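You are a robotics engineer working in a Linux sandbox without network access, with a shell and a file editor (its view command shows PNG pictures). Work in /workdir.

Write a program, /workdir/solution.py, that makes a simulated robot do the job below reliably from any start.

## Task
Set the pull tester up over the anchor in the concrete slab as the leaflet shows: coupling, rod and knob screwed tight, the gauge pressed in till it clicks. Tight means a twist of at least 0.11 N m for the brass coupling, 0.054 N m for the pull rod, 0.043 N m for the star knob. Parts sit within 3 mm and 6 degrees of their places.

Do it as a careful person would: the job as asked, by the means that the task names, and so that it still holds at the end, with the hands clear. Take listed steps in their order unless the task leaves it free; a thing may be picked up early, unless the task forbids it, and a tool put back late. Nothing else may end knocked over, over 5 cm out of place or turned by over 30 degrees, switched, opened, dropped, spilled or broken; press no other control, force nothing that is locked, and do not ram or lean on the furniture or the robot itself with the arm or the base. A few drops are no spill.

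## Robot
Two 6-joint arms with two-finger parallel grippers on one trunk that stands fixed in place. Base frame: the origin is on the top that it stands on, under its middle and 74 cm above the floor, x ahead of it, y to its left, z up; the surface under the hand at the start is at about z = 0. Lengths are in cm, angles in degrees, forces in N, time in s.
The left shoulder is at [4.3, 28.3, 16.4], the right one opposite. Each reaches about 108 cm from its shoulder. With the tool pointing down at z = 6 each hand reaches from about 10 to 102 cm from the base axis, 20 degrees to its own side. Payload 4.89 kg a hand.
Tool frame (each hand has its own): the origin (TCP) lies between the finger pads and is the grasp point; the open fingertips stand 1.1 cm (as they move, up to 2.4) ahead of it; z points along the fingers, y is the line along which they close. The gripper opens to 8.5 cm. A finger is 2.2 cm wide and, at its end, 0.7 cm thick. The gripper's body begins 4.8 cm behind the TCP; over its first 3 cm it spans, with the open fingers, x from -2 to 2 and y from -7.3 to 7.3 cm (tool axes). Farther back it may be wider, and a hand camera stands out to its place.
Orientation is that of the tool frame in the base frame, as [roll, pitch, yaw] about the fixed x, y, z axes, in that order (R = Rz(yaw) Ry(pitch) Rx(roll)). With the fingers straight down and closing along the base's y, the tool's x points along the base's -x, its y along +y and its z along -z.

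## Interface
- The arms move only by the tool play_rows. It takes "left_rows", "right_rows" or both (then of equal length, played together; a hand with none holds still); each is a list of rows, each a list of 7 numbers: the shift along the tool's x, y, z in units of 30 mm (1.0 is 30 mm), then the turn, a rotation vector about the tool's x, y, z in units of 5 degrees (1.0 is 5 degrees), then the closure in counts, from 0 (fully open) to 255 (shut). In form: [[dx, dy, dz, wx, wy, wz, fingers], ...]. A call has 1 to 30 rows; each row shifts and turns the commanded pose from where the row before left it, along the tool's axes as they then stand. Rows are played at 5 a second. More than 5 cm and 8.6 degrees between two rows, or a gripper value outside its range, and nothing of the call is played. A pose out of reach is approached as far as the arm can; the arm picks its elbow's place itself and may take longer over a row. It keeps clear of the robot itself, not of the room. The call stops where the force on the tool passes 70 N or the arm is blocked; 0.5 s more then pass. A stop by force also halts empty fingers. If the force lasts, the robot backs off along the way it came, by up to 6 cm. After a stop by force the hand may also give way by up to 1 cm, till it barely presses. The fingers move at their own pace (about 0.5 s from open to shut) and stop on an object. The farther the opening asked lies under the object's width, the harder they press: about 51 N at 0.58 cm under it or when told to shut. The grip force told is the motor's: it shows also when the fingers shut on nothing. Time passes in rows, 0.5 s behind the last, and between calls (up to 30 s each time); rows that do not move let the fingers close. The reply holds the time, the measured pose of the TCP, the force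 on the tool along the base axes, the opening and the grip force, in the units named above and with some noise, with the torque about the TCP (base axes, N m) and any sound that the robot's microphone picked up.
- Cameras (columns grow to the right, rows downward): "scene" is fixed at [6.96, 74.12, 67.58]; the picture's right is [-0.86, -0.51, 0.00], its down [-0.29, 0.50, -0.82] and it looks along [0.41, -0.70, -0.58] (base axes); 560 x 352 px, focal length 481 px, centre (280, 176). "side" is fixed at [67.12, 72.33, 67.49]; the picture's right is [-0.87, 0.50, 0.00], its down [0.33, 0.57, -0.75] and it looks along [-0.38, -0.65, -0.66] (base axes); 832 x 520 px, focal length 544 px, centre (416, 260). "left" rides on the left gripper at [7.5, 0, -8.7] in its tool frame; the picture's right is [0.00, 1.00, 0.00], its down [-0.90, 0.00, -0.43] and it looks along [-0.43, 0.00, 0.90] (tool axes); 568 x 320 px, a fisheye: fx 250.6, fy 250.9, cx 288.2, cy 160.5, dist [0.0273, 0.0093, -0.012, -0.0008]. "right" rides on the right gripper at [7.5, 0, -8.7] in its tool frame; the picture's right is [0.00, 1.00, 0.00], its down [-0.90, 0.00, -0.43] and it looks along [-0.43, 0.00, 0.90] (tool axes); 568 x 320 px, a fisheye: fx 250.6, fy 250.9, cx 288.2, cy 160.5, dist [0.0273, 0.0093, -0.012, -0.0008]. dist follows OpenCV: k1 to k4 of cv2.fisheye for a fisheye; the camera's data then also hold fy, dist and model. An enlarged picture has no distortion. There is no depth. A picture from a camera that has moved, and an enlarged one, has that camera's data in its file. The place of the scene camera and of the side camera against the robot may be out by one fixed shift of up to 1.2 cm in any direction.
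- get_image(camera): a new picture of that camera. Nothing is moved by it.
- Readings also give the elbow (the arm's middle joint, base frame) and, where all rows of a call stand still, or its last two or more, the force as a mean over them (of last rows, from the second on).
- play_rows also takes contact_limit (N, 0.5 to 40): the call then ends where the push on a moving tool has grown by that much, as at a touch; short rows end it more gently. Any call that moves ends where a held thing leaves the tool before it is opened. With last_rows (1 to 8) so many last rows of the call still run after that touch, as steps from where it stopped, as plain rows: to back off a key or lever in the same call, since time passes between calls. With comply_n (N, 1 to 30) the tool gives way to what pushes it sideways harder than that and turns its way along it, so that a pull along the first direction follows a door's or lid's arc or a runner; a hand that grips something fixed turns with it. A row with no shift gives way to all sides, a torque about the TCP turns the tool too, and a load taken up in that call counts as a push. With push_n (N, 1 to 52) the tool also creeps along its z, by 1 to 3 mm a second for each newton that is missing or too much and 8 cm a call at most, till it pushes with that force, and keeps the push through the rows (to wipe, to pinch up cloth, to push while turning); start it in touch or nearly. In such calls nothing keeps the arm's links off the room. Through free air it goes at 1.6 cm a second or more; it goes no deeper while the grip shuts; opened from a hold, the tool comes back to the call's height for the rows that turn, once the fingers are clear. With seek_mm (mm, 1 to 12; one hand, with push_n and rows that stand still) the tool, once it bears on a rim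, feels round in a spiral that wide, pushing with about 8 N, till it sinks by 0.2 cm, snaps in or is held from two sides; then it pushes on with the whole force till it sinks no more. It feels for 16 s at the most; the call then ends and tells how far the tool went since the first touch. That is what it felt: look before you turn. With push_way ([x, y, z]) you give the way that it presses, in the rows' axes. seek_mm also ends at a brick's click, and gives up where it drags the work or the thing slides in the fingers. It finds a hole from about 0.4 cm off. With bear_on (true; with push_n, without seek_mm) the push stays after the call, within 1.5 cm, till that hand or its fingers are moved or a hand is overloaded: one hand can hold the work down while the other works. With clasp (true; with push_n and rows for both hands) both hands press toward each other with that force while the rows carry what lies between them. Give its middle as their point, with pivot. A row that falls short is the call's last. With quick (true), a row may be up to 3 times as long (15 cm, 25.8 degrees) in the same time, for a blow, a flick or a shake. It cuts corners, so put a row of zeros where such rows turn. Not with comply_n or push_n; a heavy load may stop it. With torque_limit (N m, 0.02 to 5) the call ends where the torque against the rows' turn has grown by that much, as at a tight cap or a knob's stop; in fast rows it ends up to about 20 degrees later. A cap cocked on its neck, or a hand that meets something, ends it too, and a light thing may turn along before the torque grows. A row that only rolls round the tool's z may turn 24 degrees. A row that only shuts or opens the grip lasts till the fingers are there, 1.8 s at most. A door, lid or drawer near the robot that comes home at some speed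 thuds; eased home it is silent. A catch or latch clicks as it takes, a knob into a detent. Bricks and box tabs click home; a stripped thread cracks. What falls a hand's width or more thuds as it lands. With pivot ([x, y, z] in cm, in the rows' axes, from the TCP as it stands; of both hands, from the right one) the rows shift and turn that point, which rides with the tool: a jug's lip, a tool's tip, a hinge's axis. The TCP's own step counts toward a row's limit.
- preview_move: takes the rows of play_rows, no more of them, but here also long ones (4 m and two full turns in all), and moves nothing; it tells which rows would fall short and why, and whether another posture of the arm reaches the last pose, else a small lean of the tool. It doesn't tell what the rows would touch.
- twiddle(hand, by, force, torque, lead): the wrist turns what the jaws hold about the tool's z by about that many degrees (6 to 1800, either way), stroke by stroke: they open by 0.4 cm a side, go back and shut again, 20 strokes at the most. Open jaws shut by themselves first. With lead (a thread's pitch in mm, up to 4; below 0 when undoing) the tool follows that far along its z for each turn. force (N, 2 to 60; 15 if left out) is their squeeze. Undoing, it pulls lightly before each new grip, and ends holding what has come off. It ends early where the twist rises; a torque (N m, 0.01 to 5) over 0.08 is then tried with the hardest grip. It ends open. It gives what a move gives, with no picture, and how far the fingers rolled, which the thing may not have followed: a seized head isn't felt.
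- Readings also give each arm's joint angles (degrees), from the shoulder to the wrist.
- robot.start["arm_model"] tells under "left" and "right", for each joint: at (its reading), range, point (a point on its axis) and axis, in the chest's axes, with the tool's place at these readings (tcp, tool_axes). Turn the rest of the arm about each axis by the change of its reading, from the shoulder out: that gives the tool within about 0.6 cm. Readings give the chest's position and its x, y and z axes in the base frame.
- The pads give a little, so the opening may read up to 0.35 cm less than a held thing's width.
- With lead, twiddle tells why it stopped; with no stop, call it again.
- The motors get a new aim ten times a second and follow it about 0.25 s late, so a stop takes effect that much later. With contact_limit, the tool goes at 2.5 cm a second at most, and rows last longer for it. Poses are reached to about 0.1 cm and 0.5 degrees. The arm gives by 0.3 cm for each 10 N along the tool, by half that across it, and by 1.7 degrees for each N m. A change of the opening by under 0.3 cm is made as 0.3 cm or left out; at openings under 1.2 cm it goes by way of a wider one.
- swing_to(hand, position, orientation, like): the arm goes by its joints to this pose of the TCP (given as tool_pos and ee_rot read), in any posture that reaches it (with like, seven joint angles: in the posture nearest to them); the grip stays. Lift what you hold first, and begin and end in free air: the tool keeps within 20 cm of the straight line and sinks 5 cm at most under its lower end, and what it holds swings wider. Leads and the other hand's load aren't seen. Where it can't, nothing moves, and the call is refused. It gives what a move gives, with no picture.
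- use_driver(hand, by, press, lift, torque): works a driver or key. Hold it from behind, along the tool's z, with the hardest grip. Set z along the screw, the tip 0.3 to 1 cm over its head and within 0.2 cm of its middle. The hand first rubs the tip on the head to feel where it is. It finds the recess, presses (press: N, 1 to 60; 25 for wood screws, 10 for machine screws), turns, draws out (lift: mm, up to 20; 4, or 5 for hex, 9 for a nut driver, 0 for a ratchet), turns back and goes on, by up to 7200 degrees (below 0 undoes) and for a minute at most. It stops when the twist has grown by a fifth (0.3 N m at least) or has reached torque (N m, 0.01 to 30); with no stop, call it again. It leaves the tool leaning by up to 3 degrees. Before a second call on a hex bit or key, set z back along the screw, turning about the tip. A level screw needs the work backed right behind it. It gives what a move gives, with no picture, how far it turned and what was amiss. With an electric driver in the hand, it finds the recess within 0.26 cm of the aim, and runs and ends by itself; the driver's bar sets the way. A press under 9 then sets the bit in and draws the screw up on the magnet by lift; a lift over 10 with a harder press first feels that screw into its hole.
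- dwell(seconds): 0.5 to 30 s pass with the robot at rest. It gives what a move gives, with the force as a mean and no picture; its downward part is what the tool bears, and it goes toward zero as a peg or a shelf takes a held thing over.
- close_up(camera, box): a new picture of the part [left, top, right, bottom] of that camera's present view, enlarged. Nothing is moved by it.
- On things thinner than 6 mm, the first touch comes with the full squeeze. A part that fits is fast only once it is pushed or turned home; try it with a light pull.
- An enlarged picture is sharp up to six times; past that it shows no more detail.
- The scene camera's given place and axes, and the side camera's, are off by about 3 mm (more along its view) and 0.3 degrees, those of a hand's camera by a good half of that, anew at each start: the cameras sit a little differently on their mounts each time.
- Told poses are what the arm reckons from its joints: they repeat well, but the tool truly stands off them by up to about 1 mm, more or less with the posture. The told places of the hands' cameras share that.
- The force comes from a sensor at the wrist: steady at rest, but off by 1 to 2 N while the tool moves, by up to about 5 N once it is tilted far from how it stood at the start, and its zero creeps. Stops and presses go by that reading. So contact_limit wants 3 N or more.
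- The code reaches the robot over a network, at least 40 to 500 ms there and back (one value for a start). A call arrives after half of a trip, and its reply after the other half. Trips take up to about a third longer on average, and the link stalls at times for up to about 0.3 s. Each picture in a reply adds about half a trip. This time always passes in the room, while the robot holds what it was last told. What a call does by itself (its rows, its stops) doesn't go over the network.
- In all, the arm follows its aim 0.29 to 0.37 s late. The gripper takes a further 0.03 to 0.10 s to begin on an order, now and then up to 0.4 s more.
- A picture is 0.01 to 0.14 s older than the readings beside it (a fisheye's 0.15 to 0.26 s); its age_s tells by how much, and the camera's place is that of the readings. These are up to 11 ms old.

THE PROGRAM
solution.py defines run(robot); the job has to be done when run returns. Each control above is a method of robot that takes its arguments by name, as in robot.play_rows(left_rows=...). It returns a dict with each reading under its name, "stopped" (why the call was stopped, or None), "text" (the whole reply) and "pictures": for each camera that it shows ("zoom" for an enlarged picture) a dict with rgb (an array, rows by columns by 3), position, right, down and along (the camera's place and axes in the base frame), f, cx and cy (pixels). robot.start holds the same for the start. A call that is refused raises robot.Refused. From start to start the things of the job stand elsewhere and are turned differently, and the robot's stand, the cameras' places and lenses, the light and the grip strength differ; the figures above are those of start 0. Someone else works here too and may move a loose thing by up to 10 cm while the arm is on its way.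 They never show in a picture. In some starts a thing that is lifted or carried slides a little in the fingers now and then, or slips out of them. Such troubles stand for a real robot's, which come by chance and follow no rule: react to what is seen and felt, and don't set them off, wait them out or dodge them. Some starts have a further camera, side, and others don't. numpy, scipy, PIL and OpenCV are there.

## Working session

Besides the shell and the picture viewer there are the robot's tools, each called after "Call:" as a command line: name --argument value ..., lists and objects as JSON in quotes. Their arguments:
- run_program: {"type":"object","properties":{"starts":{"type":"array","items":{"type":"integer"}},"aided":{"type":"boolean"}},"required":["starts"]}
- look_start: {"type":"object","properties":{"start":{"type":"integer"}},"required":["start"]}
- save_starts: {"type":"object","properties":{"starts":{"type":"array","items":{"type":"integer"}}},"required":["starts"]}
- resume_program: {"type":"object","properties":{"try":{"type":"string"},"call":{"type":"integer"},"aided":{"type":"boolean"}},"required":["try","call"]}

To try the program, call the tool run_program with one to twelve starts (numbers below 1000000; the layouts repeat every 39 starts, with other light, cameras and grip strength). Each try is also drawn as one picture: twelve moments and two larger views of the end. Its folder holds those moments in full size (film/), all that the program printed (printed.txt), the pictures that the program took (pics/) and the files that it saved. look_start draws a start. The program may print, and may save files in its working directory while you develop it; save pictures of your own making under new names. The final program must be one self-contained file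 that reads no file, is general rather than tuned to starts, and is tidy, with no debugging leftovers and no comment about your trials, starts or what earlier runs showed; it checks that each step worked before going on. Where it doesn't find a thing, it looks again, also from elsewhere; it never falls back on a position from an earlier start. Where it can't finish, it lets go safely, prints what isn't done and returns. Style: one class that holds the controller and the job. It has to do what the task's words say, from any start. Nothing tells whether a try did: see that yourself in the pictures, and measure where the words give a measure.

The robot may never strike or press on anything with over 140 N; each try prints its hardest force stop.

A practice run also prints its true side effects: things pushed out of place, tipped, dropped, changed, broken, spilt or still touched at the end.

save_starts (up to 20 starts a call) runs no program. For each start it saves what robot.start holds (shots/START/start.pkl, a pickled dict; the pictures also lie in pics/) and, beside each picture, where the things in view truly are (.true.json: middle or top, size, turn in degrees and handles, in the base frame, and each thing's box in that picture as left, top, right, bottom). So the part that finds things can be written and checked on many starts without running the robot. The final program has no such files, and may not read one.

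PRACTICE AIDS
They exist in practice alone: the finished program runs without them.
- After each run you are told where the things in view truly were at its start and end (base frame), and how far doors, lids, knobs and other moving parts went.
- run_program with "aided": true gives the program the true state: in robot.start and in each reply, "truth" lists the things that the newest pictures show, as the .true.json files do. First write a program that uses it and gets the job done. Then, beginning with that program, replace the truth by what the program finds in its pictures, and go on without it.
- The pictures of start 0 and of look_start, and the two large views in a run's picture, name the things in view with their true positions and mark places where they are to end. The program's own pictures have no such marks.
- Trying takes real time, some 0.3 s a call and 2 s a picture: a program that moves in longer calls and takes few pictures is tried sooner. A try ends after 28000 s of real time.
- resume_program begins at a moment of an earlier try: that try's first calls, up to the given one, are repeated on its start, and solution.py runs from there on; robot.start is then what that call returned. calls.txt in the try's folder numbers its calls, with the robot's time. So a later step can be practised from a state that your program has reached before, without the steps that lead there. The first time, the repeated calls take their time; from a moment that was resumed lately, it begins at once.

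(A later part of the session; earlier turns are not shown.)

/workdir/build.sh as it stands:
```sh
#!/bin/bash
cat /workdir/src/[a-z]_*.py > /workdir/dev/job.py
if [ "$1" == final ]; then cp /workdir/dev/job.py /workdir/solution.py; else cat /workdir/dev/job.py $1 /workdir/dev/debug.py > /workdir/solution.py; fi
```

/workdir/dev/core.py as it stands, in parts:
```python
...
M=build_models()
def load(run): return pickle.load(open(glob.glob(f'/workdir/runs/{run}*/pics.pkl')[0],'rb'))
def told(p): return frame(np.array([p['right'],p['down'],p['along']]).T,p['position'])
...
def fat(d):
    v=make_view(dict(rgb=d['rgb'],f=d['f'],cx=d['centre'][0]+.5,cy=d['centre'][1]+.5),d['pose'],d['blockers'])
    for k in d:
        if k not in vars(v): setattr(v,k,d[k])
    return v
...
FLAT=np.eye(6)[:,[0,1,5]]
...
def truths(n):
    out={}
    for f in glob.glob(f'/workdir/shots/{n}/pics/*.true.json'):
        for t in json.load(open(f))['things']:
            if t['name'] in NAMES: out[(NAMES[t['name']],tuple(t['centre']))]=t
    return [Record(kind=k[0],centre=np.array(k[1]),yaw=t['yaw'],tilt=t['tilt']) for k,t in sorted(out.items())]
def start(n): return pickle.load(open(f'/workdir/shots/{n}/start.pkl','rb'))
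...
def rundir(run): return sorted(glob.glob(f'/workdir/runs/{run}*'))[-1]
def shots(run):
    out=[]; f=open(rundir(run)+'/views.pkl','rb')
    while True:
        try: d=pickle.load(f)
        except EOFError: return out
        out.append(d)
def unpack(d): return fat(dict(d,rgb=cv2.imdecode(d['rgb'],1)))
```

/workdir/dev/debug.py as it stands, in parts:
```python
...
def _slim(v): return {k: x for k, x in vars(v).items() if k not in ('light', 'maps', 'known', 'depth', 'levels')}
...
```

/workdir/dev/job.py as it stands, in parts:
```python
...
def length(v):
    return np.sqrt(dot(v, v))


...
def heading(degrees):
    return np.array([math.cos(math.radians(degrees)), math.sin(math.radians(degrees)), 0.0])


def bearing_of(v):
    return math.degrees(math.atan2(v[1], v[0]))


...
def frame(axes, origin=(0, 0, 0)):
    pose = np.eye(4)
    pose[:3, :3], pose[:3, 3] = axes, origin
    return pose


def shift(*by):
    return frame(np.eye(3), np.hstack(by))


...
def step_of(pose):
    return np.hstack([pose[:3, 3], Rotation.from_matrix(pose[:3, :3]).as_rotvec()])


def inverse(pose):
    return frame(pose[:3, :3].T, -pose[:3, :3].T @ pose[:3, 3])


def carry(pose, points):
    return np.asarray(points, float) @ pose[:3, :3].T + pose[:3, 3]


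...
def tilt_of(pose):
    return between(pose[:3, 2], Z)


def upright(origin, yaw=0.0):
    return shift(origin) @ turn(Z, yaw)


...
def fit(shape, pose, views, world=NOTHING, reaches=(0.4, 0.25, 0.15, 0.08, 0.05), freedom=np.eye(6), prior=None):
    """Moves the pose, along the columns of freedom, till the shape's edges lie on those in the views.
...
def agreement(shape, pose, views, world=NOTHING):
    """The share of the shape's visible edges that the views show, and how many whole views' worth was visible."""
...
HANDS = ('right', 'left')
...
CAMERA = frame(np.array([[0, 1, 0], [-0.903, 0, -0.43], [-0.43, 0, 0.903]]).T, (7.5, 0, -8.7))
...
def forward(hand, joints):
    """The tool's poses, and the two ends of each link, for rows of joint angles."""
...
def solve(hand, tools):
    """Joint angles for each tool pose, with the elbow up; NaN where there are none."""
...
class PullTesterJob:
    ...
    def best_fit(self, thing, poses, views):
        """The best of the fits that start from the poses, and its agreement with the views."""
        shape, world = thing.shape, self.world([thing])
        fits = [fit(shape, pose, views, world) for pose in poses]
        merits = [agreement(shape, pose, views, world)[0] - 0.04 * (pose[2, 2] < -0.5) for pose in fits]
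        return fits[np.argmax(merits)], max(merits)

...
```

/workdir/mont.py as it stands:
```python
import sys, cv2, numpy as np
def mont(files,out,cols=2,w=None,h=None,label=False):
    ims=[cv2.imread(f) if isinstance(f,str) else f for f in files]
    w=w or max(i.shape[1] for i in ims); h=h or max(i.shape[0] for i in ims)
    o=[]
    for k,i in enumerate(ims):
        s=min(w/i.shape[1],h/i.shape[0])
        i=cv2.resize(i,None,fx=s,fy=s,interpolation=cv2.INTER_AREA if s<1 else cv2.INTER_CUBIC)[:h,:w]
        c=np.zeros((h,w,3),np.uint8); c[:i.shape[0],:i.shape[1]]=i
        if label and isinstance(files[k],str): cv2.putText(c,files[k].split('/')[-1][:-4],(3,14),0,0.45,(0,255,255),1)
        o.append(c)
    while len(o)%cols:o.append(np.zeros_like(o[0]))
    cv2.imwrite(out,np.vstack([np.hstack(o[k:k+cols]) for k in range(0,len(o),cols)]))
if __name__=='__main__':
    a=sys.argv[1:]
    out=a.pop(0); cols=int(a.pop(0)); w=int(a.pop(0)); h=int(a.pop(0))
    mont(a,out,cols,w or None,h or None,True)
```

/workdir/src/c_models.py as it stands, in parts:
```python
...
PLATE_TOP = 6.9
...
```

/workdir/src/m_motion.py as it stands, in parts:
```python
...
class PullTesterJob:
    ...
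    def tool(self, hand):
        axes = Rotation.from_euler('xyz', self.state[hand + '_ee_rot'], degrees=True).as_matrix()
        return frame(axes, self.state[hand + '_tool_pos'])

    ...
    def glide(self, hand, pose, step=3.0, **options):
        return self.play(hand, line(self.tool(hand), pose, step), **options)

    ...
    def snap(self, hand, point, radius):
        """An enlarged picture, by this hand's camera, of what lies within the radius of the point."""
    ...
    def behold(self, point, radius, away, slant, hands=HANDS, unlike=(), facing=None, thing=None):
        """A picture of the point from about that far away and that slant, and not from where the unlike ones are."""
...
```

Call:
run_program --starts '[4,8,11]'

```text
start 4: the program ran to its end; ended at 208 s after 111 calls; force stops 0; side effects: none; picture: runs/015_start4/film.png
truly, at the start (base frame, cm): tester leg middle [43.3, -10.5, 3.2], turned 144.0 degrees; tester leg middle [11.5, 0.0, 3.2], turned -178.0 degrees; tester leg middle [36.5, 10.7, 3.2], turned 97.0 degrees; tester bridge middle [9.5, 18.6, 2.1], turned 166.0 degrees; load cell middle [41.5, -25.0, 1.4], turned 90.0 degrees; thrust bearing middle [11.1, -13.2, 0.6], turned 92.0 degrees; hardened washer middle [28.3, -37.6, 2.5], turned -90.0 degrees; brass coupling middle [39.5, -42.7, 1.7], turned -61.0 degrees; pull rod middle [35.3, -23.4, 7.1], turned -90.0 degrees; star knob middle [12.2, -23.0, 1.6], turned -17.0 degrees; force gauge middle [31.8, -43.3, 1.6], turned 109.0 degrees; pull tester leaflet middle [56.8, 18.8, 13.3], turned -91.0 degrees; gauge holder middle [27.5, -31.0, 1.4], turned -90.0 degrees
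truly, at the end (base frame, cm): tester leg middle [43.3, -10.5, 3.2], turned 144.0 degrees; tester leg middle [11.5, 0.0, 3.2], turned -178.0 degrees; tester leg middle [36.5, 10.7, 3.2], turned 97.0 degrees; tester bridge middle [9.5, 18.6, 2.1], turned 166.0 degrees; load cell middle [41.5, -25.0, 1.4], turned 90.0 degrees; thrust bearing middle [11.1, -13.2, 0.6], turned 92.0 degrees; hardened washer middle [28.3, -37.6, 2.5], turned -90.0 degrees; brass coupling middle [39.5, -42.7, 1.7], turned -61.0 degrees; pull rod middle [35.3, -23.4, 7.1], turned -90.0 degrees; star knob middle [12.2, -23.0, 1.6], turned -17.0 degrees; force gauge middle [31.8, -43.3, 1.6], turned 109.0 degrees; pull tester leaflet middle [56.8, 18.8, 13.3], turned -91.0 degrees; leg and bridge holder middle [20.4, 22.0, 1.5], turned -68.0 degrees; gauge holder middle [27.5, -31.0, 1.4], turned -90.0 degrees

start 8: the program crashed; ended at 364 s after 182 calls; force stops 0; side effects: none; picture: runs/015_start8/film.png
truly, at the start (base frame, cm): tester leg middle [36.8, 30.0, 3.2], turned 122.0 degrees; tester leg middle [8.1, 21.1, 3.2], turned 169.0 degrees; tester leg middle [35.8, 6.8, 3.2], turned -51.0 degrees; tester bridge middle [19.7, 27.4, 2.5], turned 85.0 degrees; load cell middle [6.5, -11.6, 1.4], turned -125.0 degrees; thrust bearing middle [0.0, -28.2, 0.6], turned 97.0 degrees; hardened washer middle [21.1, -30.5, 2.5], turned -90.0 degrees; brass coupling middle [19.9, -41.2, 1.7], turned 135.0 degrees; pull rod middle [28.1, -16.3, 7.1], turned -90.0 degrees; star knob middle [39.1, -31.8, 1.6], turned 100.0 degrees; force gauge middle [34.3, -1.3, 2.0], turned 129.0 degrees; pull tester leaflet middle [51.4, 26.5, 13.3], turned -90.0 degrees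; leg and bridge holder middle [23.4, 27.0, 1.5], turned -95.0 degrees
truly, at the end (base frame, cm): tester leg middle [36.8, 30.0, 3.2], turned 122.0 degrees; tester leg middle [8.1, 21.1, 3.2], turned 169.0 degrees; tester leg middle [35.8, 6.8, 3.2], turned -51.0 degrees; tester bridge middle [19.7, 27.4, 2.5], turned 85.0 degrees; load cell middle [6.5, -11.6, 1.4], turned -125.0 degrees; thrust bearing middle [0.0, -28.2, 0.6], turned 97.0 degrees; hardened washer middle [21.1, -30.5, 2.5], turned -90.0 degrees; brass coupling middle [19.9, -41.2, 1.7], turned 135.0 degrees; pull rod middle [28.1, -16.3, 7.1], turned -90.0 degrees; star knob middle [39.1, -31.8, 1.6], turned 100.0 degrees; force gauge middle [34.3, -1.3, 2.0], turned 129.0 degrees; gauge holder middle [20.3, -23.9, 1.4], turned -90.0 degrees
Traceback (most recent call last):
  File "solution.py", line 1373, in run
    _run(_Spy(robot)); _log('calls done; cpu', round(_tm.process_time()))
    ~~~~^^^^^^^^^^^^^
  File "solution.py", line 1314, in run
    for t in J.things[4:]: J.find(t)
                           ~~~~~~^^^
  File "solution.py", line 1338, in g
    try: r = f(self, *a, **k)
             ~^^^^^^^^^^^^^^^
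  File "solution.py", line 1308, in find
    raise RuntimeError(f'the {name_of(thing)} was not found')
RuntimeError: the rod was not found

start 11: the program ran to its end; ended at 230 s after 112 calls; force stops 0; side effects: none; picture: runs/015_start11/film.png
truly, at the start (base frame, cm): tester leg middle [46.8, 22.2, 3.2], turned 97.0 degrees; tester leg middle [46.0, 11.9, 3.2], turned -128.0 degrees; tester leg middle [46.4, 17.6, 3.2], turned 22.0 degrees; tester bridge middle [22.1, 37.5, 2.3], turned -9.0 degrees; load cell middle [17.6, 15.2, 1.4], turned -58.0 degrees; thrust bearing middle [27.1, -31.3, 0.6], turned -138.0 degrees; hardened washer middle [32.5, -21.0, 2.5], turned -89.0 degrees; brass coupling middle [27.2, -16.2, 3.1], turned 37.0 degrees; pull rod middle [39.2, -6.6, 7.1], turned -89.0 degrees; star knob middle [48.4, -13.9, 1.6], turned 131.0 degrees; force gauge middle [45.8, -31.3, 2.0], turned -139.0 degrees; pull tester leaflet middle [60.6, 29.6, 13.3], turned -86.0 degrees; gauge holder middle [31.5, -14.4, 1.4], turned -89.0 degrees; leg and bridge holder middle [33.3, 37.1, 1.5], turned -104.0 degrees
truly, at the end (base frame, cm): tester leg middle [46.8, 22.2, 3.2], turned 97.0 degrees; tester leg middle [46.0, 11.9, 3.2], turned -128.0 degrees; tester leg middle [46.4, 17.6, 3.2], turned 22.0 degrees; tester bridge middle [22.1, 37.5, 2.3], turned -9.0 degrees; load cell middle [17.6, 15.2, 1.4], turned -58.0 degrees; thrust bearing middle [27.1, -31.3, 0.6], turned -138.0 degrees; hardened washer middle [32.5, -21.0, 2.5], turned -89.0 degrees; brass coupling middle [27.2, -16.2, 3.1], turned 37.0 degrees; pull rod middle [39.2, -6.6, 7.1], turned -89.0 degrees; star knob middle [48.4, -13.9, 1.6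], turned 131.0 degrees; force gauge middle [45.8, -31.3, 2.0], turned -139.0 degrees; pull tester leaflet middle [60.6, 29.6, 13.3], turned -86.0 degrees; leg and bridge holder middle [33.3, 37.1, 1.5], turned -104.0 degrees; gauge holder middle [31.5, -14.4, 1.4], turned -89.0 degrees
```

```bash
cd /workdir/dev && cat > s6.py <<'EOF'
from core import *
for n in (4,8,11):
    S=shots(f'015_start{n}')
    L=open(rundir(f'015_start{n}')+'/log.txt').read().split('\n')
    print(n,' '.join(l.split('best_fit(')[1].split(',')[0][:3]+':'+l.split(', ')[-1].strip(') ') for l in L if 'best_fit' in l), L[-2][-30:])
    if n==8: continue
    F=pickle.load(open(rundir(f'015_start{n}')+'/found.pkl','rb')); T=truths(n)
    for k,P in F[4:15]:
        c=carry(P,M[k].middle+(1.35*-Y if k=='bridge' else 0)*0); t=min([t for t in T if t.kind==k],key=lambda t:length(t.centre-c))
        print('  ',k[:3],(c-t.centre).round(2),round(tilt_of(P),1),t.tilt,'z0 %.2f'%P[2,3],end='')
    print(); print([(k,step_of(P).round(3)) for k,P in F[15:]])
    cal=[unpack(d) for d in S if 'calibrate' in d['tag']]; D=dict(F[15:])
    for v in cal:
        v.pose=v.told@D['m'+v.hand]; P=fit(M['slab'],D[v.hand],[v],freedom=FLAT); print('  ',v.hand[0],round(bearing_of(v.tool[:3,0])),(P[:2,3]-D[v.hand][:2,3]).round(3),round(agreement(M['slab'],D[v.hand],[v])[0],2),end='')
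    print()
EOF
python3 s6.py
```

```text
4 leg:0.81 leg:0.76 leg:0.81 bri:0.48 bri:0.52 cel:0.79 kno:0.67 gau:0.64 cou:0.67 rod:0.66 was:0.72 bea:0.54 bea:0.74 leg:0.76 leg:0.81 leg:0.80 calls done; cpu 39
   bri [0.17 1.49 0.28] 16.3 17 z0 1.33   cel [-0.03  0.14 -0.01] 0.0 0 z0 -0.01   kno [-0.05  0.11 -0.08] 0.0 0 z0 -0.03   gau [-0.    0.02  0.12] 47.8 46 z0 0.37   cou [-0.01  0.01  0.07] 0.0 0 z0 0.07   rod [-0.03  0.01  0.  ] 0.0 0 z0 1.78   was [-0.02  0.01 -0.  ] 2.8 0 z0 2.35   bea [ 0.02  0.17 -0.08] 5.1 0 z0 -0.03   leg [0.02 0.25 0.03] 0.0 0 z0 0.06   leg [0.05 0.18 0.  ] 0.0 0 z0 0.03   leg [-0.02  0.22 -0.  ] 0.0 0 z0 0.02
[('right', array([27.046, -4.534,  0.   ,  0.   ,  0.   ,  0.002])), ('left', array([27.012, -4.318,  0.   ,  0.   ,  0.   ,  0.001])), ('mright', array([-0.079,  0.048, -0.229, -0.   , -0.001, -0.   ])), ('mleft', array([-0.026, -0.175, -0.01 ,  0.001, -0.   , -0.   ]))]
   r -96 [0.016 0.   ] 0.72   r -174 [-0.053  0.023] 0.49   r 90 [ 0.011 -0.002] 0.74   r 36 [-0.065 -0.018] 0.49   l 0 [0.082 0.003] 0.38   l 93 [-0.005 -0.015] 0.73   l -180 [-0.014 -0.005] 0.74   l -120 [-0.003  0.044] 0.58
8 leg:0.74 leg:0.79 bri:0.63 cel:0.72 kno:0.79 gau:0.82 cou:0.73 rod:0.09 rod:0.39 rod:0.30 rod:0.33 rod:0.16 rod:0.27 rod:0.16 rod:0.25 rod:0.10 rod:0.29 rod:0.18 rod:0.37 (rod) !! the rod was not found
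11 gau:0.54 gau:0.54 leg:0.71 leg:0.63 leg:0.69 bri:0.52 bri:0.53 cel:0.69 kno:0.56 kno:0.56 gau:0.55 gau:0.56 cou:0.69 rod:0.68 was:0.84 bea:0.72 leg:0.68 leg:0.74 leg:0.69 calls done; cpu 42
   bri [-0.21 -1.44 -0.03] 13.4 13 z0 1.20   cel [-0.02 -0.04 -0.07] 0.0 0 z0 -0.07   kno [ 0.01 -0.14 -0.07] 0.0 0 z0 -0.02   gau [-0.03 -0.13  0.  ] 179.7 180 z0 4.00   cou [-0.08 -0.08  0.04] 0.0 0 z0 1.44   rod [-0.07 -0.13  0.08] 0.0 0 z0 1.85   was [-0.02 -0.08 -0.05] 3.1 0 z0 2.30   bea [ 0.   -0.05 -0.12] 0.0 0 z0 -0.07   leg [ 0.06 -0.14 -0.04] 0.0 0 z0 -0.01   leg [ 0.09 -0.09 -0.06] 0.0 0 z0 -0.03   leg [ 0.05 -0.12 -0.07] 0.0 0 z0 -0.05
[('right', array([32.032, 10.502,  0.   ,  0.   ,  0.   , -0.002])), ('left', array([31.972, 10.351,  0.   ,  0.   ,  0.   ,  0.004])), ('mright', array([ 0.008, -0.128,  0.211,  0.001,  0.   , -0.   ])), ('mleft', array([-0.064, -0.083, -0.476,  0.001, -0.   , -0.   ]))]
   r -96 [-0.    -0.003] 0.69   r -174 [0.005 0.   ] 0.71   r 90 [0.004 0.01 ] 0.68   r 35 [-0.015 -0.003] 0.66   l 0 [0.008 0.174] 0.24   l 90 [-0.006 -0.004] 0.68   l -180 [0.076 0.028] 0.42   l -79 [-0.006 -0.009] 0.69
```

```bash
cd /workdir/dev && cat > s7.py <<'EOF'
from core import *
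for n,tr in ((4,(27,-4.5,0)),(8,(22,0.5,0)),(11,(32,10.5,0))):
    S=shots(f'015_start{n}'); cal=[unpack(d) for d in S if 'calibrate' in d['tag']]
    for v in cal:
        v.pose=v.told; T=upright(tr); P=fit(M['slab'],T,[v],reaches=(0.6,0.5,0.4,0.3,0.25,0.15,0.08,0.05,0.05),freedom=np.eye(6)[:,[0,1,2,5]])
        d=P[:3,3]-T[:3,3]
        print(n,v.hand[0],'%4d'%bearing_of(v.tool[:3,0]),'world',d.round(2),'yaw %.2f'%bearing_of(P[:3,0]),'cam',(d@v.told[:3,:3]).round(2),'a %.2f'%agreement(M['slab'],P,[v])[0],'told',step_of(inverse(v.tool@CAMERA)@v.told).round(3),solve(v.hand,v.tool)[0].round())
EOF
python3 s7.py
```

```text
4 r  -95 world [ 0.09 -0.03 -0.26] yaw 0.08 cam [ 0.04 -0.09  0.26] a 0.75 told [ 0.028 -0.037  0.024 -0.002 -0.001 -0.002] [ 70.   2. 114. 112. 119. -16.]
4 r -174 world [-0.01  0.19 -0.19] yaw 0.21 cam [ 0.09 -0.06  0.25] a 0.76 told [-0.027  0.018 -0.014 -0.001  0.    -0.004] [ 11. -15. 127. 104.  61.   6.]
4 r   90 world [ 0.04 -0.1  -0.3 ] yaw 0.09 cam [ 0.15 -0.02  0.28] a 0.78 told [ 0.022  0.008  0.005 -0.001  0.002 -0.002] [ 29.   4. 103.  86.  79. 117.]
4 r   35 world [-0.17 -0.01 -0.28] yaw 0.11 cam [ 0.13 -0.02  0.3 ] a 0.73 told [ 0.041 -0.017 -0.005 -0.002  0.001 -0.003] [  5.  -7. 123.  86.  58. 143.]
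4 l    0 world [-0.09  0.1   0.09] yaw 0.10 cam [-0.13  0.1  -0.  ] a 0.77 told [-0.1   -0.006 -0.095 -0.001  0.    -0.002] [  61.   23.   80.   81.  101. -117.]
4 l   92 world [ 0.07 -0.01  0.09] yaw 0.07 cam [ 0.04  0.07 -0.07] a 0.77 told [-0.011 -0.014 -0.117 -0.001  0.002 -0.001] [ 38.   4. 105. 104.  73. -51.]
4 l -180 world [0.15 0.22 0.16] yaw 0.06 cam [ 0.21  0.22 -0.03] a 0.77 told [ 0.039  0.042 -0.111 -0.002  0.002 -0.001] [ 58.  -0. 112. 119. 102.  57.]
4 l -119 world [0.01 0.31 0.22] yaw 0.19 cam [0.14 0.33 0.12] a 0.72 told [ 0.024  0.118 -0.027 -0.001  0.002 -0.003] [ 68.  23.  82.  83. 116. 134.]
8 l    0 world [-0.14  0.13  0.09] yaw 0.06 cam [-0.15  0.14  0.04] a 0.74 told [-0.024 -0.019 -0.108 -0.001 -0.001 -0.001] [  63.   15.   90.   83.  100. -115.]
8 l   92 world [-0.02 -0.18  0.08] yaw 0.08 cam [-0.04  0.19  0.05] a 0.73 told [ 0.055  0.08  -0.107  0.002  0.    -0.   ] [ 37.  -6. 115. 103.  73. -53.]
8 l -177 world [ 0.27 -0.05  0.1 ] yaw 0.05 cam [-0.07  0.27  0.09] a 0.73 told [-0.055  0.108 -0.058 -0.001  0.002  0.001] [ 48. -21. 132. 129.  88.  50.]
8 l  -87 world [0.13 0.26 0.15] yaw 0.06 cam [-0.16  0.28  0.07] a 0.72 told [-0.124  0.052 -0.084 -0.002 -0.001  0.   ] [ 66.  -2. 111. 105. 107. 158.]
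8 r  -90 world [-0.05  0.19  0.04] yaw -0.03 cam [0.06 0.18 0.07] a 0.75 told [ 0.016 -0.015  0.002 -0.001 -0.    -0.001] [ 40.   8.  99.  89.  74. -53.]
8 r  177 world [0.09 0.06 0.09] yaw -0.07 cam [ 0.08  0.12 -0.01] a 0.74 told [-0.015 -0.036 -0.02  -0.     0.001  0.001] [ 49. -20. 131. 129.  89.  50.]
8 r   92 world [-0.02 -0.07  0.05] yaw -0.09 cam [-0.03  0.08  0.  ] a 0.73 told [-0.035 -0.014  0.016  0.001 -0.    -0.001] [ 47.   7.  98.  87.  87. 135.]
8 r   10 world [-0.14  0.04 -0.01] yaw -0.02 cam [-0.04  0.14 -0.01] a 0.71 told [-0.029  0.013 -0.023 -0.001 -0.002  0.001] [  79.   13.  101.   95.  119. -101.]
11 r  -95 world [-0.09  0.11  0.25] yaw -0.11 cam [-0.04  0.16 -0.23] a 0.69 told [ 0.033  0.058 -0.015  0.    -0.     0.001] [ 70.  22.  89. 107. 119. -16.]
11 r -174 world [ 0.14 -0.12  0.23] yaw -0.20 cam [-0.    0.2  -0.23] a 0.73 told [ 0.007  0.001 -0.    -0.002  0.    -0.002] [ 28.   6. 111. 118.  60.  26.]
11 r   90 world [ 0.14 -0.02  0.27] yaw -0.10 cam [ 0.02  0.16 -0.26] a 0.70 told [ 0.018 -0.023 -0.041 -0.001  0.     0.   ] [ 39.  24.  79.  83.  76. 126.]
11 r   35 world [ 0.1  -0.15  0.21] yaw 0.00 cam [-0.    0.15 -0.23] a 0.68 told [-0.    -0.002  0.022 -0.001  0.002 -0.   ] [ 22.  10. 108. 100.  51. 162.]
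11 l    0 world [-0.35  0.17 -0.5 ] yaw 0.18 cam [0.05 0.09 0.63] a 0.74 told [ 0.028  0.064 -0.119  0.001 -0.     0.   ] [  48.    7.  101.   89.  105. -129.]
11 l   90 world [ 0.04 -0.58 -0.38] yaw 0.25 cam [0.04 0.2  0.66] a 0.75 told [ 0.006  0.104 -0.081 -0.001 -0.     0.001] [ 20. -21. 127. 111.  76. -70.]
11 l -179 world [ 0.48 -0.04 -0.4 ] yaw 0.28 cam [-0.04  0.11  0.62] a 0.74 told [-0.073  0.048 -0.083 -0.001  0.    -0.001] [ 38. -18. 127. 121.  99.  38.]
11 l  -79 world [-0.33 -0.07 -0.5 ] yaw 0.20 cam [ 0.1  -0.07  0.59] a 0.76 told [ 0.041 -0.061 -0.099 -0.001 -0.001 -0.   ] [ -1.  -7. 120.  88.  65.  88.]
```

```bash
cd /workdir && cat > /tmp/t.py <<'EOF'

def run(robot):
    J=PullTesterJob(robot)
    big=dict((k,P) for k,P in _pk.load(open('/workdir/runs/015_start11/found.pkl','rb')))
    for t in J.things[:4]: t.pose=big[t.kind]
    for hand in HANDS: J.glide(hand, shift(0, 0, max(0, 36 - J.tool(hand)[2, 3])) @ J.tool(hand), 4, still=1)
    J.floor=13; out=[]
    for h in HANDS[::-1]:
        views=[]
        for k in range(14):
            p=carry(J.slab.pose,PLATE_TOP*Z)
            v=J.behold(p,9,(20,25,36)[k%3],(12,27,38,27)[k%4],(h,),views[-3:],heading(100*k))
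            if v is None: continue
            views.append(v); s0=J.state
            J.state=robot.dwell(seconds=1.5); w=J.snap(h,p,9)
            out.append((_slim(v),_slim(w),{a:b for a,b in s0.items() if a.startswith(h)},{a:b for a,b in J.state.items() if a.startswith(h)}))
    _pk.dump(out,open('cal.pkl','wb'))
EOF
./build.sh /tmp/t.py
```

```text
(no output)
```

Call:
run_program --starts '[11]'

```text
start 11: the program ran to its end; ended at 248 s after 126 calls; force stops 0; side effects: none; picture: runs/016_start11/film.png
truly, at the start (base frame, cm): tester leg middle [46.8, 22.2, 3.2], turned 97.0 degrees; tester leg middle [46.0, 11.9, 3.2], turned -128.0 degrees; tester leg middle [46.4, 17.6, 3.2], turned 22.0 degrees; tester bridge middle [22.1, 37.5, 2.3], turned -9.0 degrees; load cell middle [17.6, 15.2, 1.4], turned -58.0 degrees; thrust bearing middle [27.1, -31.3, 0.6], turned -138.0 degrees; hardened washer middle [32.5, -21.0, 2.5], turned -89.0 degrees; brass coupling middle [27.2, -16.2, 3.1], turned 37.0 degrees; pull rod middle [39.2, -6.6, 7.1], turned -89.0 degrees; star knob middle [48.4, -13.9, 1.6], turned 131.0 degrees; force gauge middle [45.8, -31.3, 2.0], turned -139.0 degrees; pull tester leaflet middle [60.6, 29.6, 13.3], turned -86.0 degrees; gauge holder middle [31.5, -14.4, 1.4], turned -89.0 degrees; leg and bridge holder middle [33.3, 37.1, 1.5], turned -104.0 degrees
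truly, at the end (base frame, cm): tester leg middle [46.8, 22.2, 3.2], turned 97.0 degrees; tester leg middle [46.0, 11.9, 3.2], turned -128.0 degrees; tester leg middle [46.4, 17.6, 3.2], turned 22.0 degrees; tester bridge middle [22.1, 37.5, 2.3], turned -9.0 degrees; load cell middle [17.6, 15.2, 1.4], turned -58.0 degrees; thrust bearing middle [27.1, -31.3, 0.6], turned -138.0 degrees; hardened washer middle [32.5, -21.0, 2.5], turned -89.0 degrees; brass coupling middle [27.2, -16.2, 3.1], turned 37.0 degrees; pull rod middle [39.2, -6.6, 7.1], turned -89.0 degrees; star knob middle [48.4, -13.9, 1.6], turned 131.0 degrees; force gauge middle [45.8, -31.3, 2.0], turned -139.0 degrees; gauge holder middle [31.5, -14.4, 1.4], turned -89.0 degrees; leg and bridge holder middle [33.3, 37.1, 1.5], turned -104.0 degrees; pull tester leaflet middle [60.6, 29.6, 13.3], turned -86.0 degrees
```

```bash
cd /workdir/dev && cat > s8.py <<'EOF'
from core import *
C=pickle.load(open(rundir('016')+'/cal.pkl','rb')); T=upright((32,10.5,0)); out=[]
for a,b,s0,s1 in C:
    r=[]
    for d in (a,b):
        v=fat(d); v.pose=v.told; P=fit(M['slab'],T,[v],reaches=(0.6,0.5,0.4,0.3,0.25,0.15,0.08,0.05,0.05),freedom=np.eye(6)[:,[0,1,2,5]]); r.append(P)
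    h=v.hand; q=np.delete(s1[h+'_joint angles'],2)
    print(h[0],'cam',((r[1][:3,3]-T[:3,3])@v.told[:3,:3]).round(2),'late-early',(r[1][:3,3]-r[0][:3,3]).round(2),'moved',(b['told'][:3,3]-a['told'][:3,3]).round(2),'told-tool',(b['told'][:3,3]-(b['tool']@CAMERA)[:3,3]).round(2),'fk',(forward(h,q)[0][0][:3,3]-b['tool'][:3,3]).round(2),'%.2f'%agreement(M['slab'],r[1],[v])[0])
EOF
python3 s8.py
```

```text
l cam [-0.06  0.08  0.59] late-early [-0.01  0.   -0.  ] moved [0. 0. 0.] told-tool [-0.01 -0.06  0.1 ] fk [-0.01  0.    0.01] 0.80
l cam [ 0.04 -0.11  0.59] late-early [-0.01  0.   -0.  ] moved [-0.01  0.    0.  ] told-tool [-0.02 -0.06  0.11] fk [ 0.01 -0.01  0.06] 0.74
l cam [0.07 0.14 0.68] late-early [-0.  0. -0.] moved [0. 0. 0.] told-tool [ 0.01 -0.05  0.1 ] fk [-0.02  0.02  0.01] 0.73
l cam [0.   0.17 0.66] late-early [-0.  0. -0.] moved [0. 0. 0.] told-tool [-0.03 -0.09  0.09] fk [-0.07 -0.03 -0.06] 0.73
l cam [-0.02  0.07  0.6 ] late-early [0.01 0.   0.  ] moved [0. 0. 0.] told-tool [ 0.01 -0.06  0.1 ] fk [-0.01 -0.   -0.  ] 0.78
l cam [ 0.22 -0.01  0.58] late-early [ 0. -0.  0.] moved [0. 0. 0.] told-tool [-0.02 -0.03  0.09] fk [0.   0.04 0.03] 0.71
l cam [0.01 0.1  0.69] late-early [0.   0.01 0.  ] moved [0.   0.01 0.  ] told-tool [ 0.01 -0.07  0.09] fk [-0.03 -0.06  0.02] 0.71
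l cam [-0.01  0.16  0.65] late-early [-0.  0. -0.] moved [0. 0. 0.] told-tool [ 0.   -0.05  0.09] fk [0.04 0.   0.01] 0.72
l cam [0.03 0.04 0.57] late-early [ 0.  0. -0.] moved [0. 0. 0.] told-tool [-0.01 -0.09  0.14] fk [-0.01  0.02 -0.  ] 0.76
l cam [ 0.16 -0.01  0.62] late-early [ 0.  0. -0.] moved [ 0.    0.   -0.01] told-tool [-0.02 -0.03  0.09] fk [ 0.01  0.02 -0.02] 0.73
l cam [-0.02  0.15  0.7 ] late-early [0.   0.01 0.01] moved [0.   0.01 0.01] told-tool [ 0.04 -0.1   0.1 ] fk [ 0.02 -0.03  0.01] 0.71
l cam [-0.09  0.1   0.65] late-early [0.   0.02 0.04] moved [0. 0. 0.] told-tool [-0.01 -0.07  0.1 ] fk [ 0.   -0.    0.04] 0.73
l cam [0.05 0.03 0.6 ] late-early [0. 0. 0.] moved [0.   0.   0.01] told-tool [ 0.   -0.07  0.1 ] fk [-0.01  0.   -0.03] 0.77
l cam [0.08 0.09 0.61] late-early [-0. -0.  0.] moved [0. 0. 0.] told-tool [-0.04 -0.08  0.1 ] fk [-0.03 -0.01  0.01] 0.74
r cam [-0.02  0.19 -0.22] late-early [0.01 0.   0.  ] moved [0.01 0.   0.01] told-tool [-0.01  0.03 -0.01] fk [-0.07  0.   -0.05] 0.78
r cam [-0.05  0.16 -0.23] late-early [ 0. -0. -0.] moved [0. 0. 0.] told-tool [-0.02  0.03 -0.01] fk [-0.03  0.01  0.03] 0.74
r cam [ 0.01  0.14 -0.21] late-early [ 0. -0. -0.] moved [0.01 0.   0.  ] told-tool [-0.    0.01 -0.03] fk [ 0.02 -0.03 -0.04] 0.68
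r cam [ 0.01  0.15 -0.24] late-early [-0.    0.    0.01] moved [0.   0.   0.01] told-tool [-0.    0.06 -0.01] fk [-0.02  0.04 -0.01] 0.60
r cam [-0.03  0.18 -0.22] late-early [-0.01  0.01  0.  ] moved [-0.01  0.01  0.  ] told-tool [-0.04  0.03 -0.  ] fk [-0.03 -0.04 -0.04] 0.73
r cam [-0.01  0.19 -0.25] late-early [0.   0.   0.01] moved [0. 0. 0.] told-tool [-0.04  0.01  0.  ] fk [-0.03 -0.03  0.01] 0.73
r cam [ 0.    0.14 -0.29] late-early [-0.    0.   -0.01] moved [0. 0. 0.] told-tool [0.02 0.02 0.03] fk [-0.02 -0.01  0.03] 0.66
r cam [ 0.    0.22 -0.26] late-early [ 0.01 -0.01  0.01] moved [ 0.   -0.01  0.01] told-tool [0.   0.06 0.01] fk [ 0.03 -0.02 -0.02] 0.64
r cam [-0.05  0.2  -0.25] late-early [ 0. -0.  0.] moved [0. 0. 0.] told-tool [-0.05  0.01  0.01] fk [-0.03  0.03  0.03] 0.73
r cam [-0.02  0.1  -0.24] late-early [ 0. -0. -0.] moved [0. 0. 0.] told-tool [-0.01 -0.01 -0.02] fk [ 0.04 -0.02  0.09] 0.70
r cam [-0.01  0.15 -0.24] late-early [ 0. -0. -0.] moved [0. 0. 0.] told-tool [ 0.01  0.04 -0.01] fk [-0.05  0.03  0.  ] 0.67
r cam [-0.02  0.23 -0.25] late-early [ 0.   -0.    0.01] moved [0. 0. 0.] told-tool [-0.03  0.03  0.  ] fk [-0.04  0.01  0.07] 0.67
r cam [-0.06  0.11 -0.2 ] late-early [0. 0. 0.] moved [0. 0. 0.] told-tool [0.   0.04 0.  ] fk [-0.02  0.01 -0.04] 0.70
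r cam [-0.01  0.12 -0.25] late-early [-0.  0.  0.] moved [0. 0. 0.] told-tool [-0.01  0.03 -0.02] fk [-0.01  0.02 -0.03] 0.72
```

```bash
cd /workdir/dev && cat > s9.py <<'EOF'
from core import *
C=pickle.load(open(rundir('016')+'/cal.pkl','rb')); T=upright((32,10.5,0)); c=np.array([32,10.5,7.3])
for h in HANDS:
  V_=[]
  for a,b,s0,s1 in C:
    v=fat(b)
    if v.hand!=h: continue
    v.pose=v.told; P=fit(M['slab'],T,[v],reaches=(0.6,0.5,0.4,0.3,0.25,0.15,0.08,0.05,0.05),freedom=np.eye(6)[:,[0,1,2,5]]); V_.append((v,P[:3,3]-T[:3,3],np.delete(s1[h+'_joint angles'],2)))
  for name in ('world+t','world+t+r','+joints','+f'):
    A=[];B=[]
    for v,d,q in V_:
        R=v.told[:3,:3]; arm=c-v.told[:3,3]
        cols=[np.eye(3),R]
        if name!='world+t': cols.append(np.cross(R.T,arm).T*0.01)
        if name=='+joints':
            t0=forward(h,q)[0][0]; cols.append(np.array([carry(forward(h,q+0.05*e)[0][0]@inverse(t0),c)-c for e in np.eye(6)]).T)
        if name=='+f': cols.append(arm[:,None]*0.01)
        A.append(np.hstack(cols)); B.append(d)
    A=np.vstack(A);B=np.hstack(B); x=np.linalg.solve(A.T@A+1e-3*np.eye(A.shape[1]),A.T@B); r=(B-A@x).reshape(-1,3)
    print(h,name,x.round(2),'rms',r.std(0).round(3),'max',np.abs(r).max().round(3))
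EOF
python3 s9.py
```

```text
right world+t [ 0.04  0.    0.02 -0.01  0.15 -0.22] rms [0.022 0.013 0.022] max 0.041
right world+t+r [ 0.04  0.    0.02 -0.03  0.08 -0.24 -0.26  0.07  0.06] rms [0.016 0.01  0.023] max 0.041
right +joints [ 0.04  0.02  0.01 -0.03  0.09 -0.25 -0.26  0.07  0.06 -0.    0.01 -0.01 -0.56  0.3   0.  ] rms [0.015 0.008 0.022] max 0.048
right +f [ 0.04  0.    0.02 -0.03  0.08 -0.23 -0.26  0.07  0.06 -0.03] rms [0.016 0.01  0.022] max 0.043
left world+t [-0.   -0.09  0.13  0.04  0.03  0.74] rms [0.023 0.018 0.035] max 0.072
left world+t+r [ 0.   -0.09  0.14 -0.05  0.02  0.74 -0.02  0.35  0.04] rms [0.02  0.013 0.033] max 0.067
left +joints [-0.01 -0.05  0.16 -0.04  0.01  0.76 -0.01  0.31  0.15  0.    0.71 -0.53  0.57 -0.93  0.  ] rms [0.011 0.015 0.018] max 0.038
left +f [ 0.   -0.09  0.14 -0.05  0.02  0.76 -0.02  0.34  0.05 -0.08] rms [0.021 0.013 0.032] max 0.066
```

```bash
cd /workdir/dev && cat > s9.py <<'EOF'
from core import *
C=pickle.load(open(rundir('016')+'/cal.pkl','rb')); T=upright((32,10.5,0)); c=np.array([32,10.5,7.3])
print(C[0][1]['told'].tolist(), C[0][3]['left_ee_rot'], C[0][3]['left_tool_pos'])
for h in HANDS:
 for var in ('told','tool','mix'):
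  V_=[]
  for a,b,s0,s1 in C:
    v=fat(b)
    if v.hand!=h: continue
    t=v.tool@CAMERA; v.pose={'told':v.told,'tool':t,'mix':frame(v.told[:3,:3],t[:3,3])}[var]; P=fit(M['slab'],T,[v],reaches=(0.6,0.5,0.4,0.3,0.25,0.15,0.08,0.05,0.05),freedom=np.eye(6)[:,[0,1,2,5]]); V_.append((v,P[:3,3]-T[:3,3],np.delete(s1[h+'_joint angles'],2)))
  A=[];B=[]
  for v,d,q in V_:
        R=v.told[:3,:3]; arm=c-v.told[:3,3]
        A.append(np.hstack([np.eye(3),R,np.cross(R.T,arm).T*0.01])); B.append(d)
  A=np.vstack(A);B=np.hstack(B); x=np.linalg.solve(A.T@A+1e-3*np.eye(A.shape[1]),A.T@B); r=(B-A@x).reshape(-1,3)
  print(h,var,x.round(2),'rms',r.std(0).round(3),'max',np.abs(r).max().round(3))
for n in range(0,20,3):
    s=start(n); print(n,[ (np.array(s['pictures'][h]['position'])-(frame(Rotation.from_euler('xyz',s[h+'_ee_rot'],degrees=True).as_matrix(),s[h+'_tool_pos'])@CAMERA)[:3,3]).round(2) for h in HANDS])
EOF
python3 s9.py
```

```text
[[-0.0017, 0.9535, 0.3012, 30.42], [0.9911, -0.0386, 0.1276, 7.54], [0.1333, 0.2988, -0.945, 26.8], [0.0, 0.0, 0.0, 1.0]] [172.2, -7.9, -178.8] [36.65, 8.91, 17.13]
right told [ 0.04  0.    0.02 -0.03  0.08 -0.24 -0.26  0.07  0.06] rms [0.016 0.01  0.023] max 0.041
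right tool [ 0.03 -0.02  0.03 -0.04  0.04 -0.23 -0.4   0.1   0.09] rms [0.01  0.011 0.017] max 0.048
right mix [ 0.05 -0.03  0.02 -0.06  0.08 -0.23 -0.32  0.11  0.12] rms [0.011 0.011 0.014] max 0.03
left told [ 0.   -0.09  0.14 -0.05  0.02  0.74 -0.02  0.35  0.04] rms [0.02  0.013 0.033] max 0.067
left tool [-0.01 -0.01  0.08 -0.07  0.01  0.78  0.05  0.45  0.03] rms [0.019 0.012 0.026] max 0.053
left mix [ 0.01 -0.02  0.08 -0.07 -0.    0.78 -0.05  0.44  0.05] rms [0.028 0.011 0.032] max 0.061
0 [array([ 0.05, -0.03, -0.01]), array([-0.07,  0.03,  0.09])]
3 [array([-0.05,  0.01, -0.02]), array([ 0.09, -0.06,  0.12])]
6 [array([-0.03, -0.06, -0.01]), array([0.01, 0.07, 0.13])]
9 [array([ 0.02,  0.03, -0.01]), array([-0.04, -0.04,  0.1 ])]
12 [array([-0.05, -0.01,  0.02]), array([0.04, 0.01, 0.09])]
15 [array([-0.02,  0.03,  0.02]), array([ 0.01, -0.08,  0.12])]
18 [array([ 0.04, -0.02, -0.01]), array([-0.06,  0.09,  0.11])]
```

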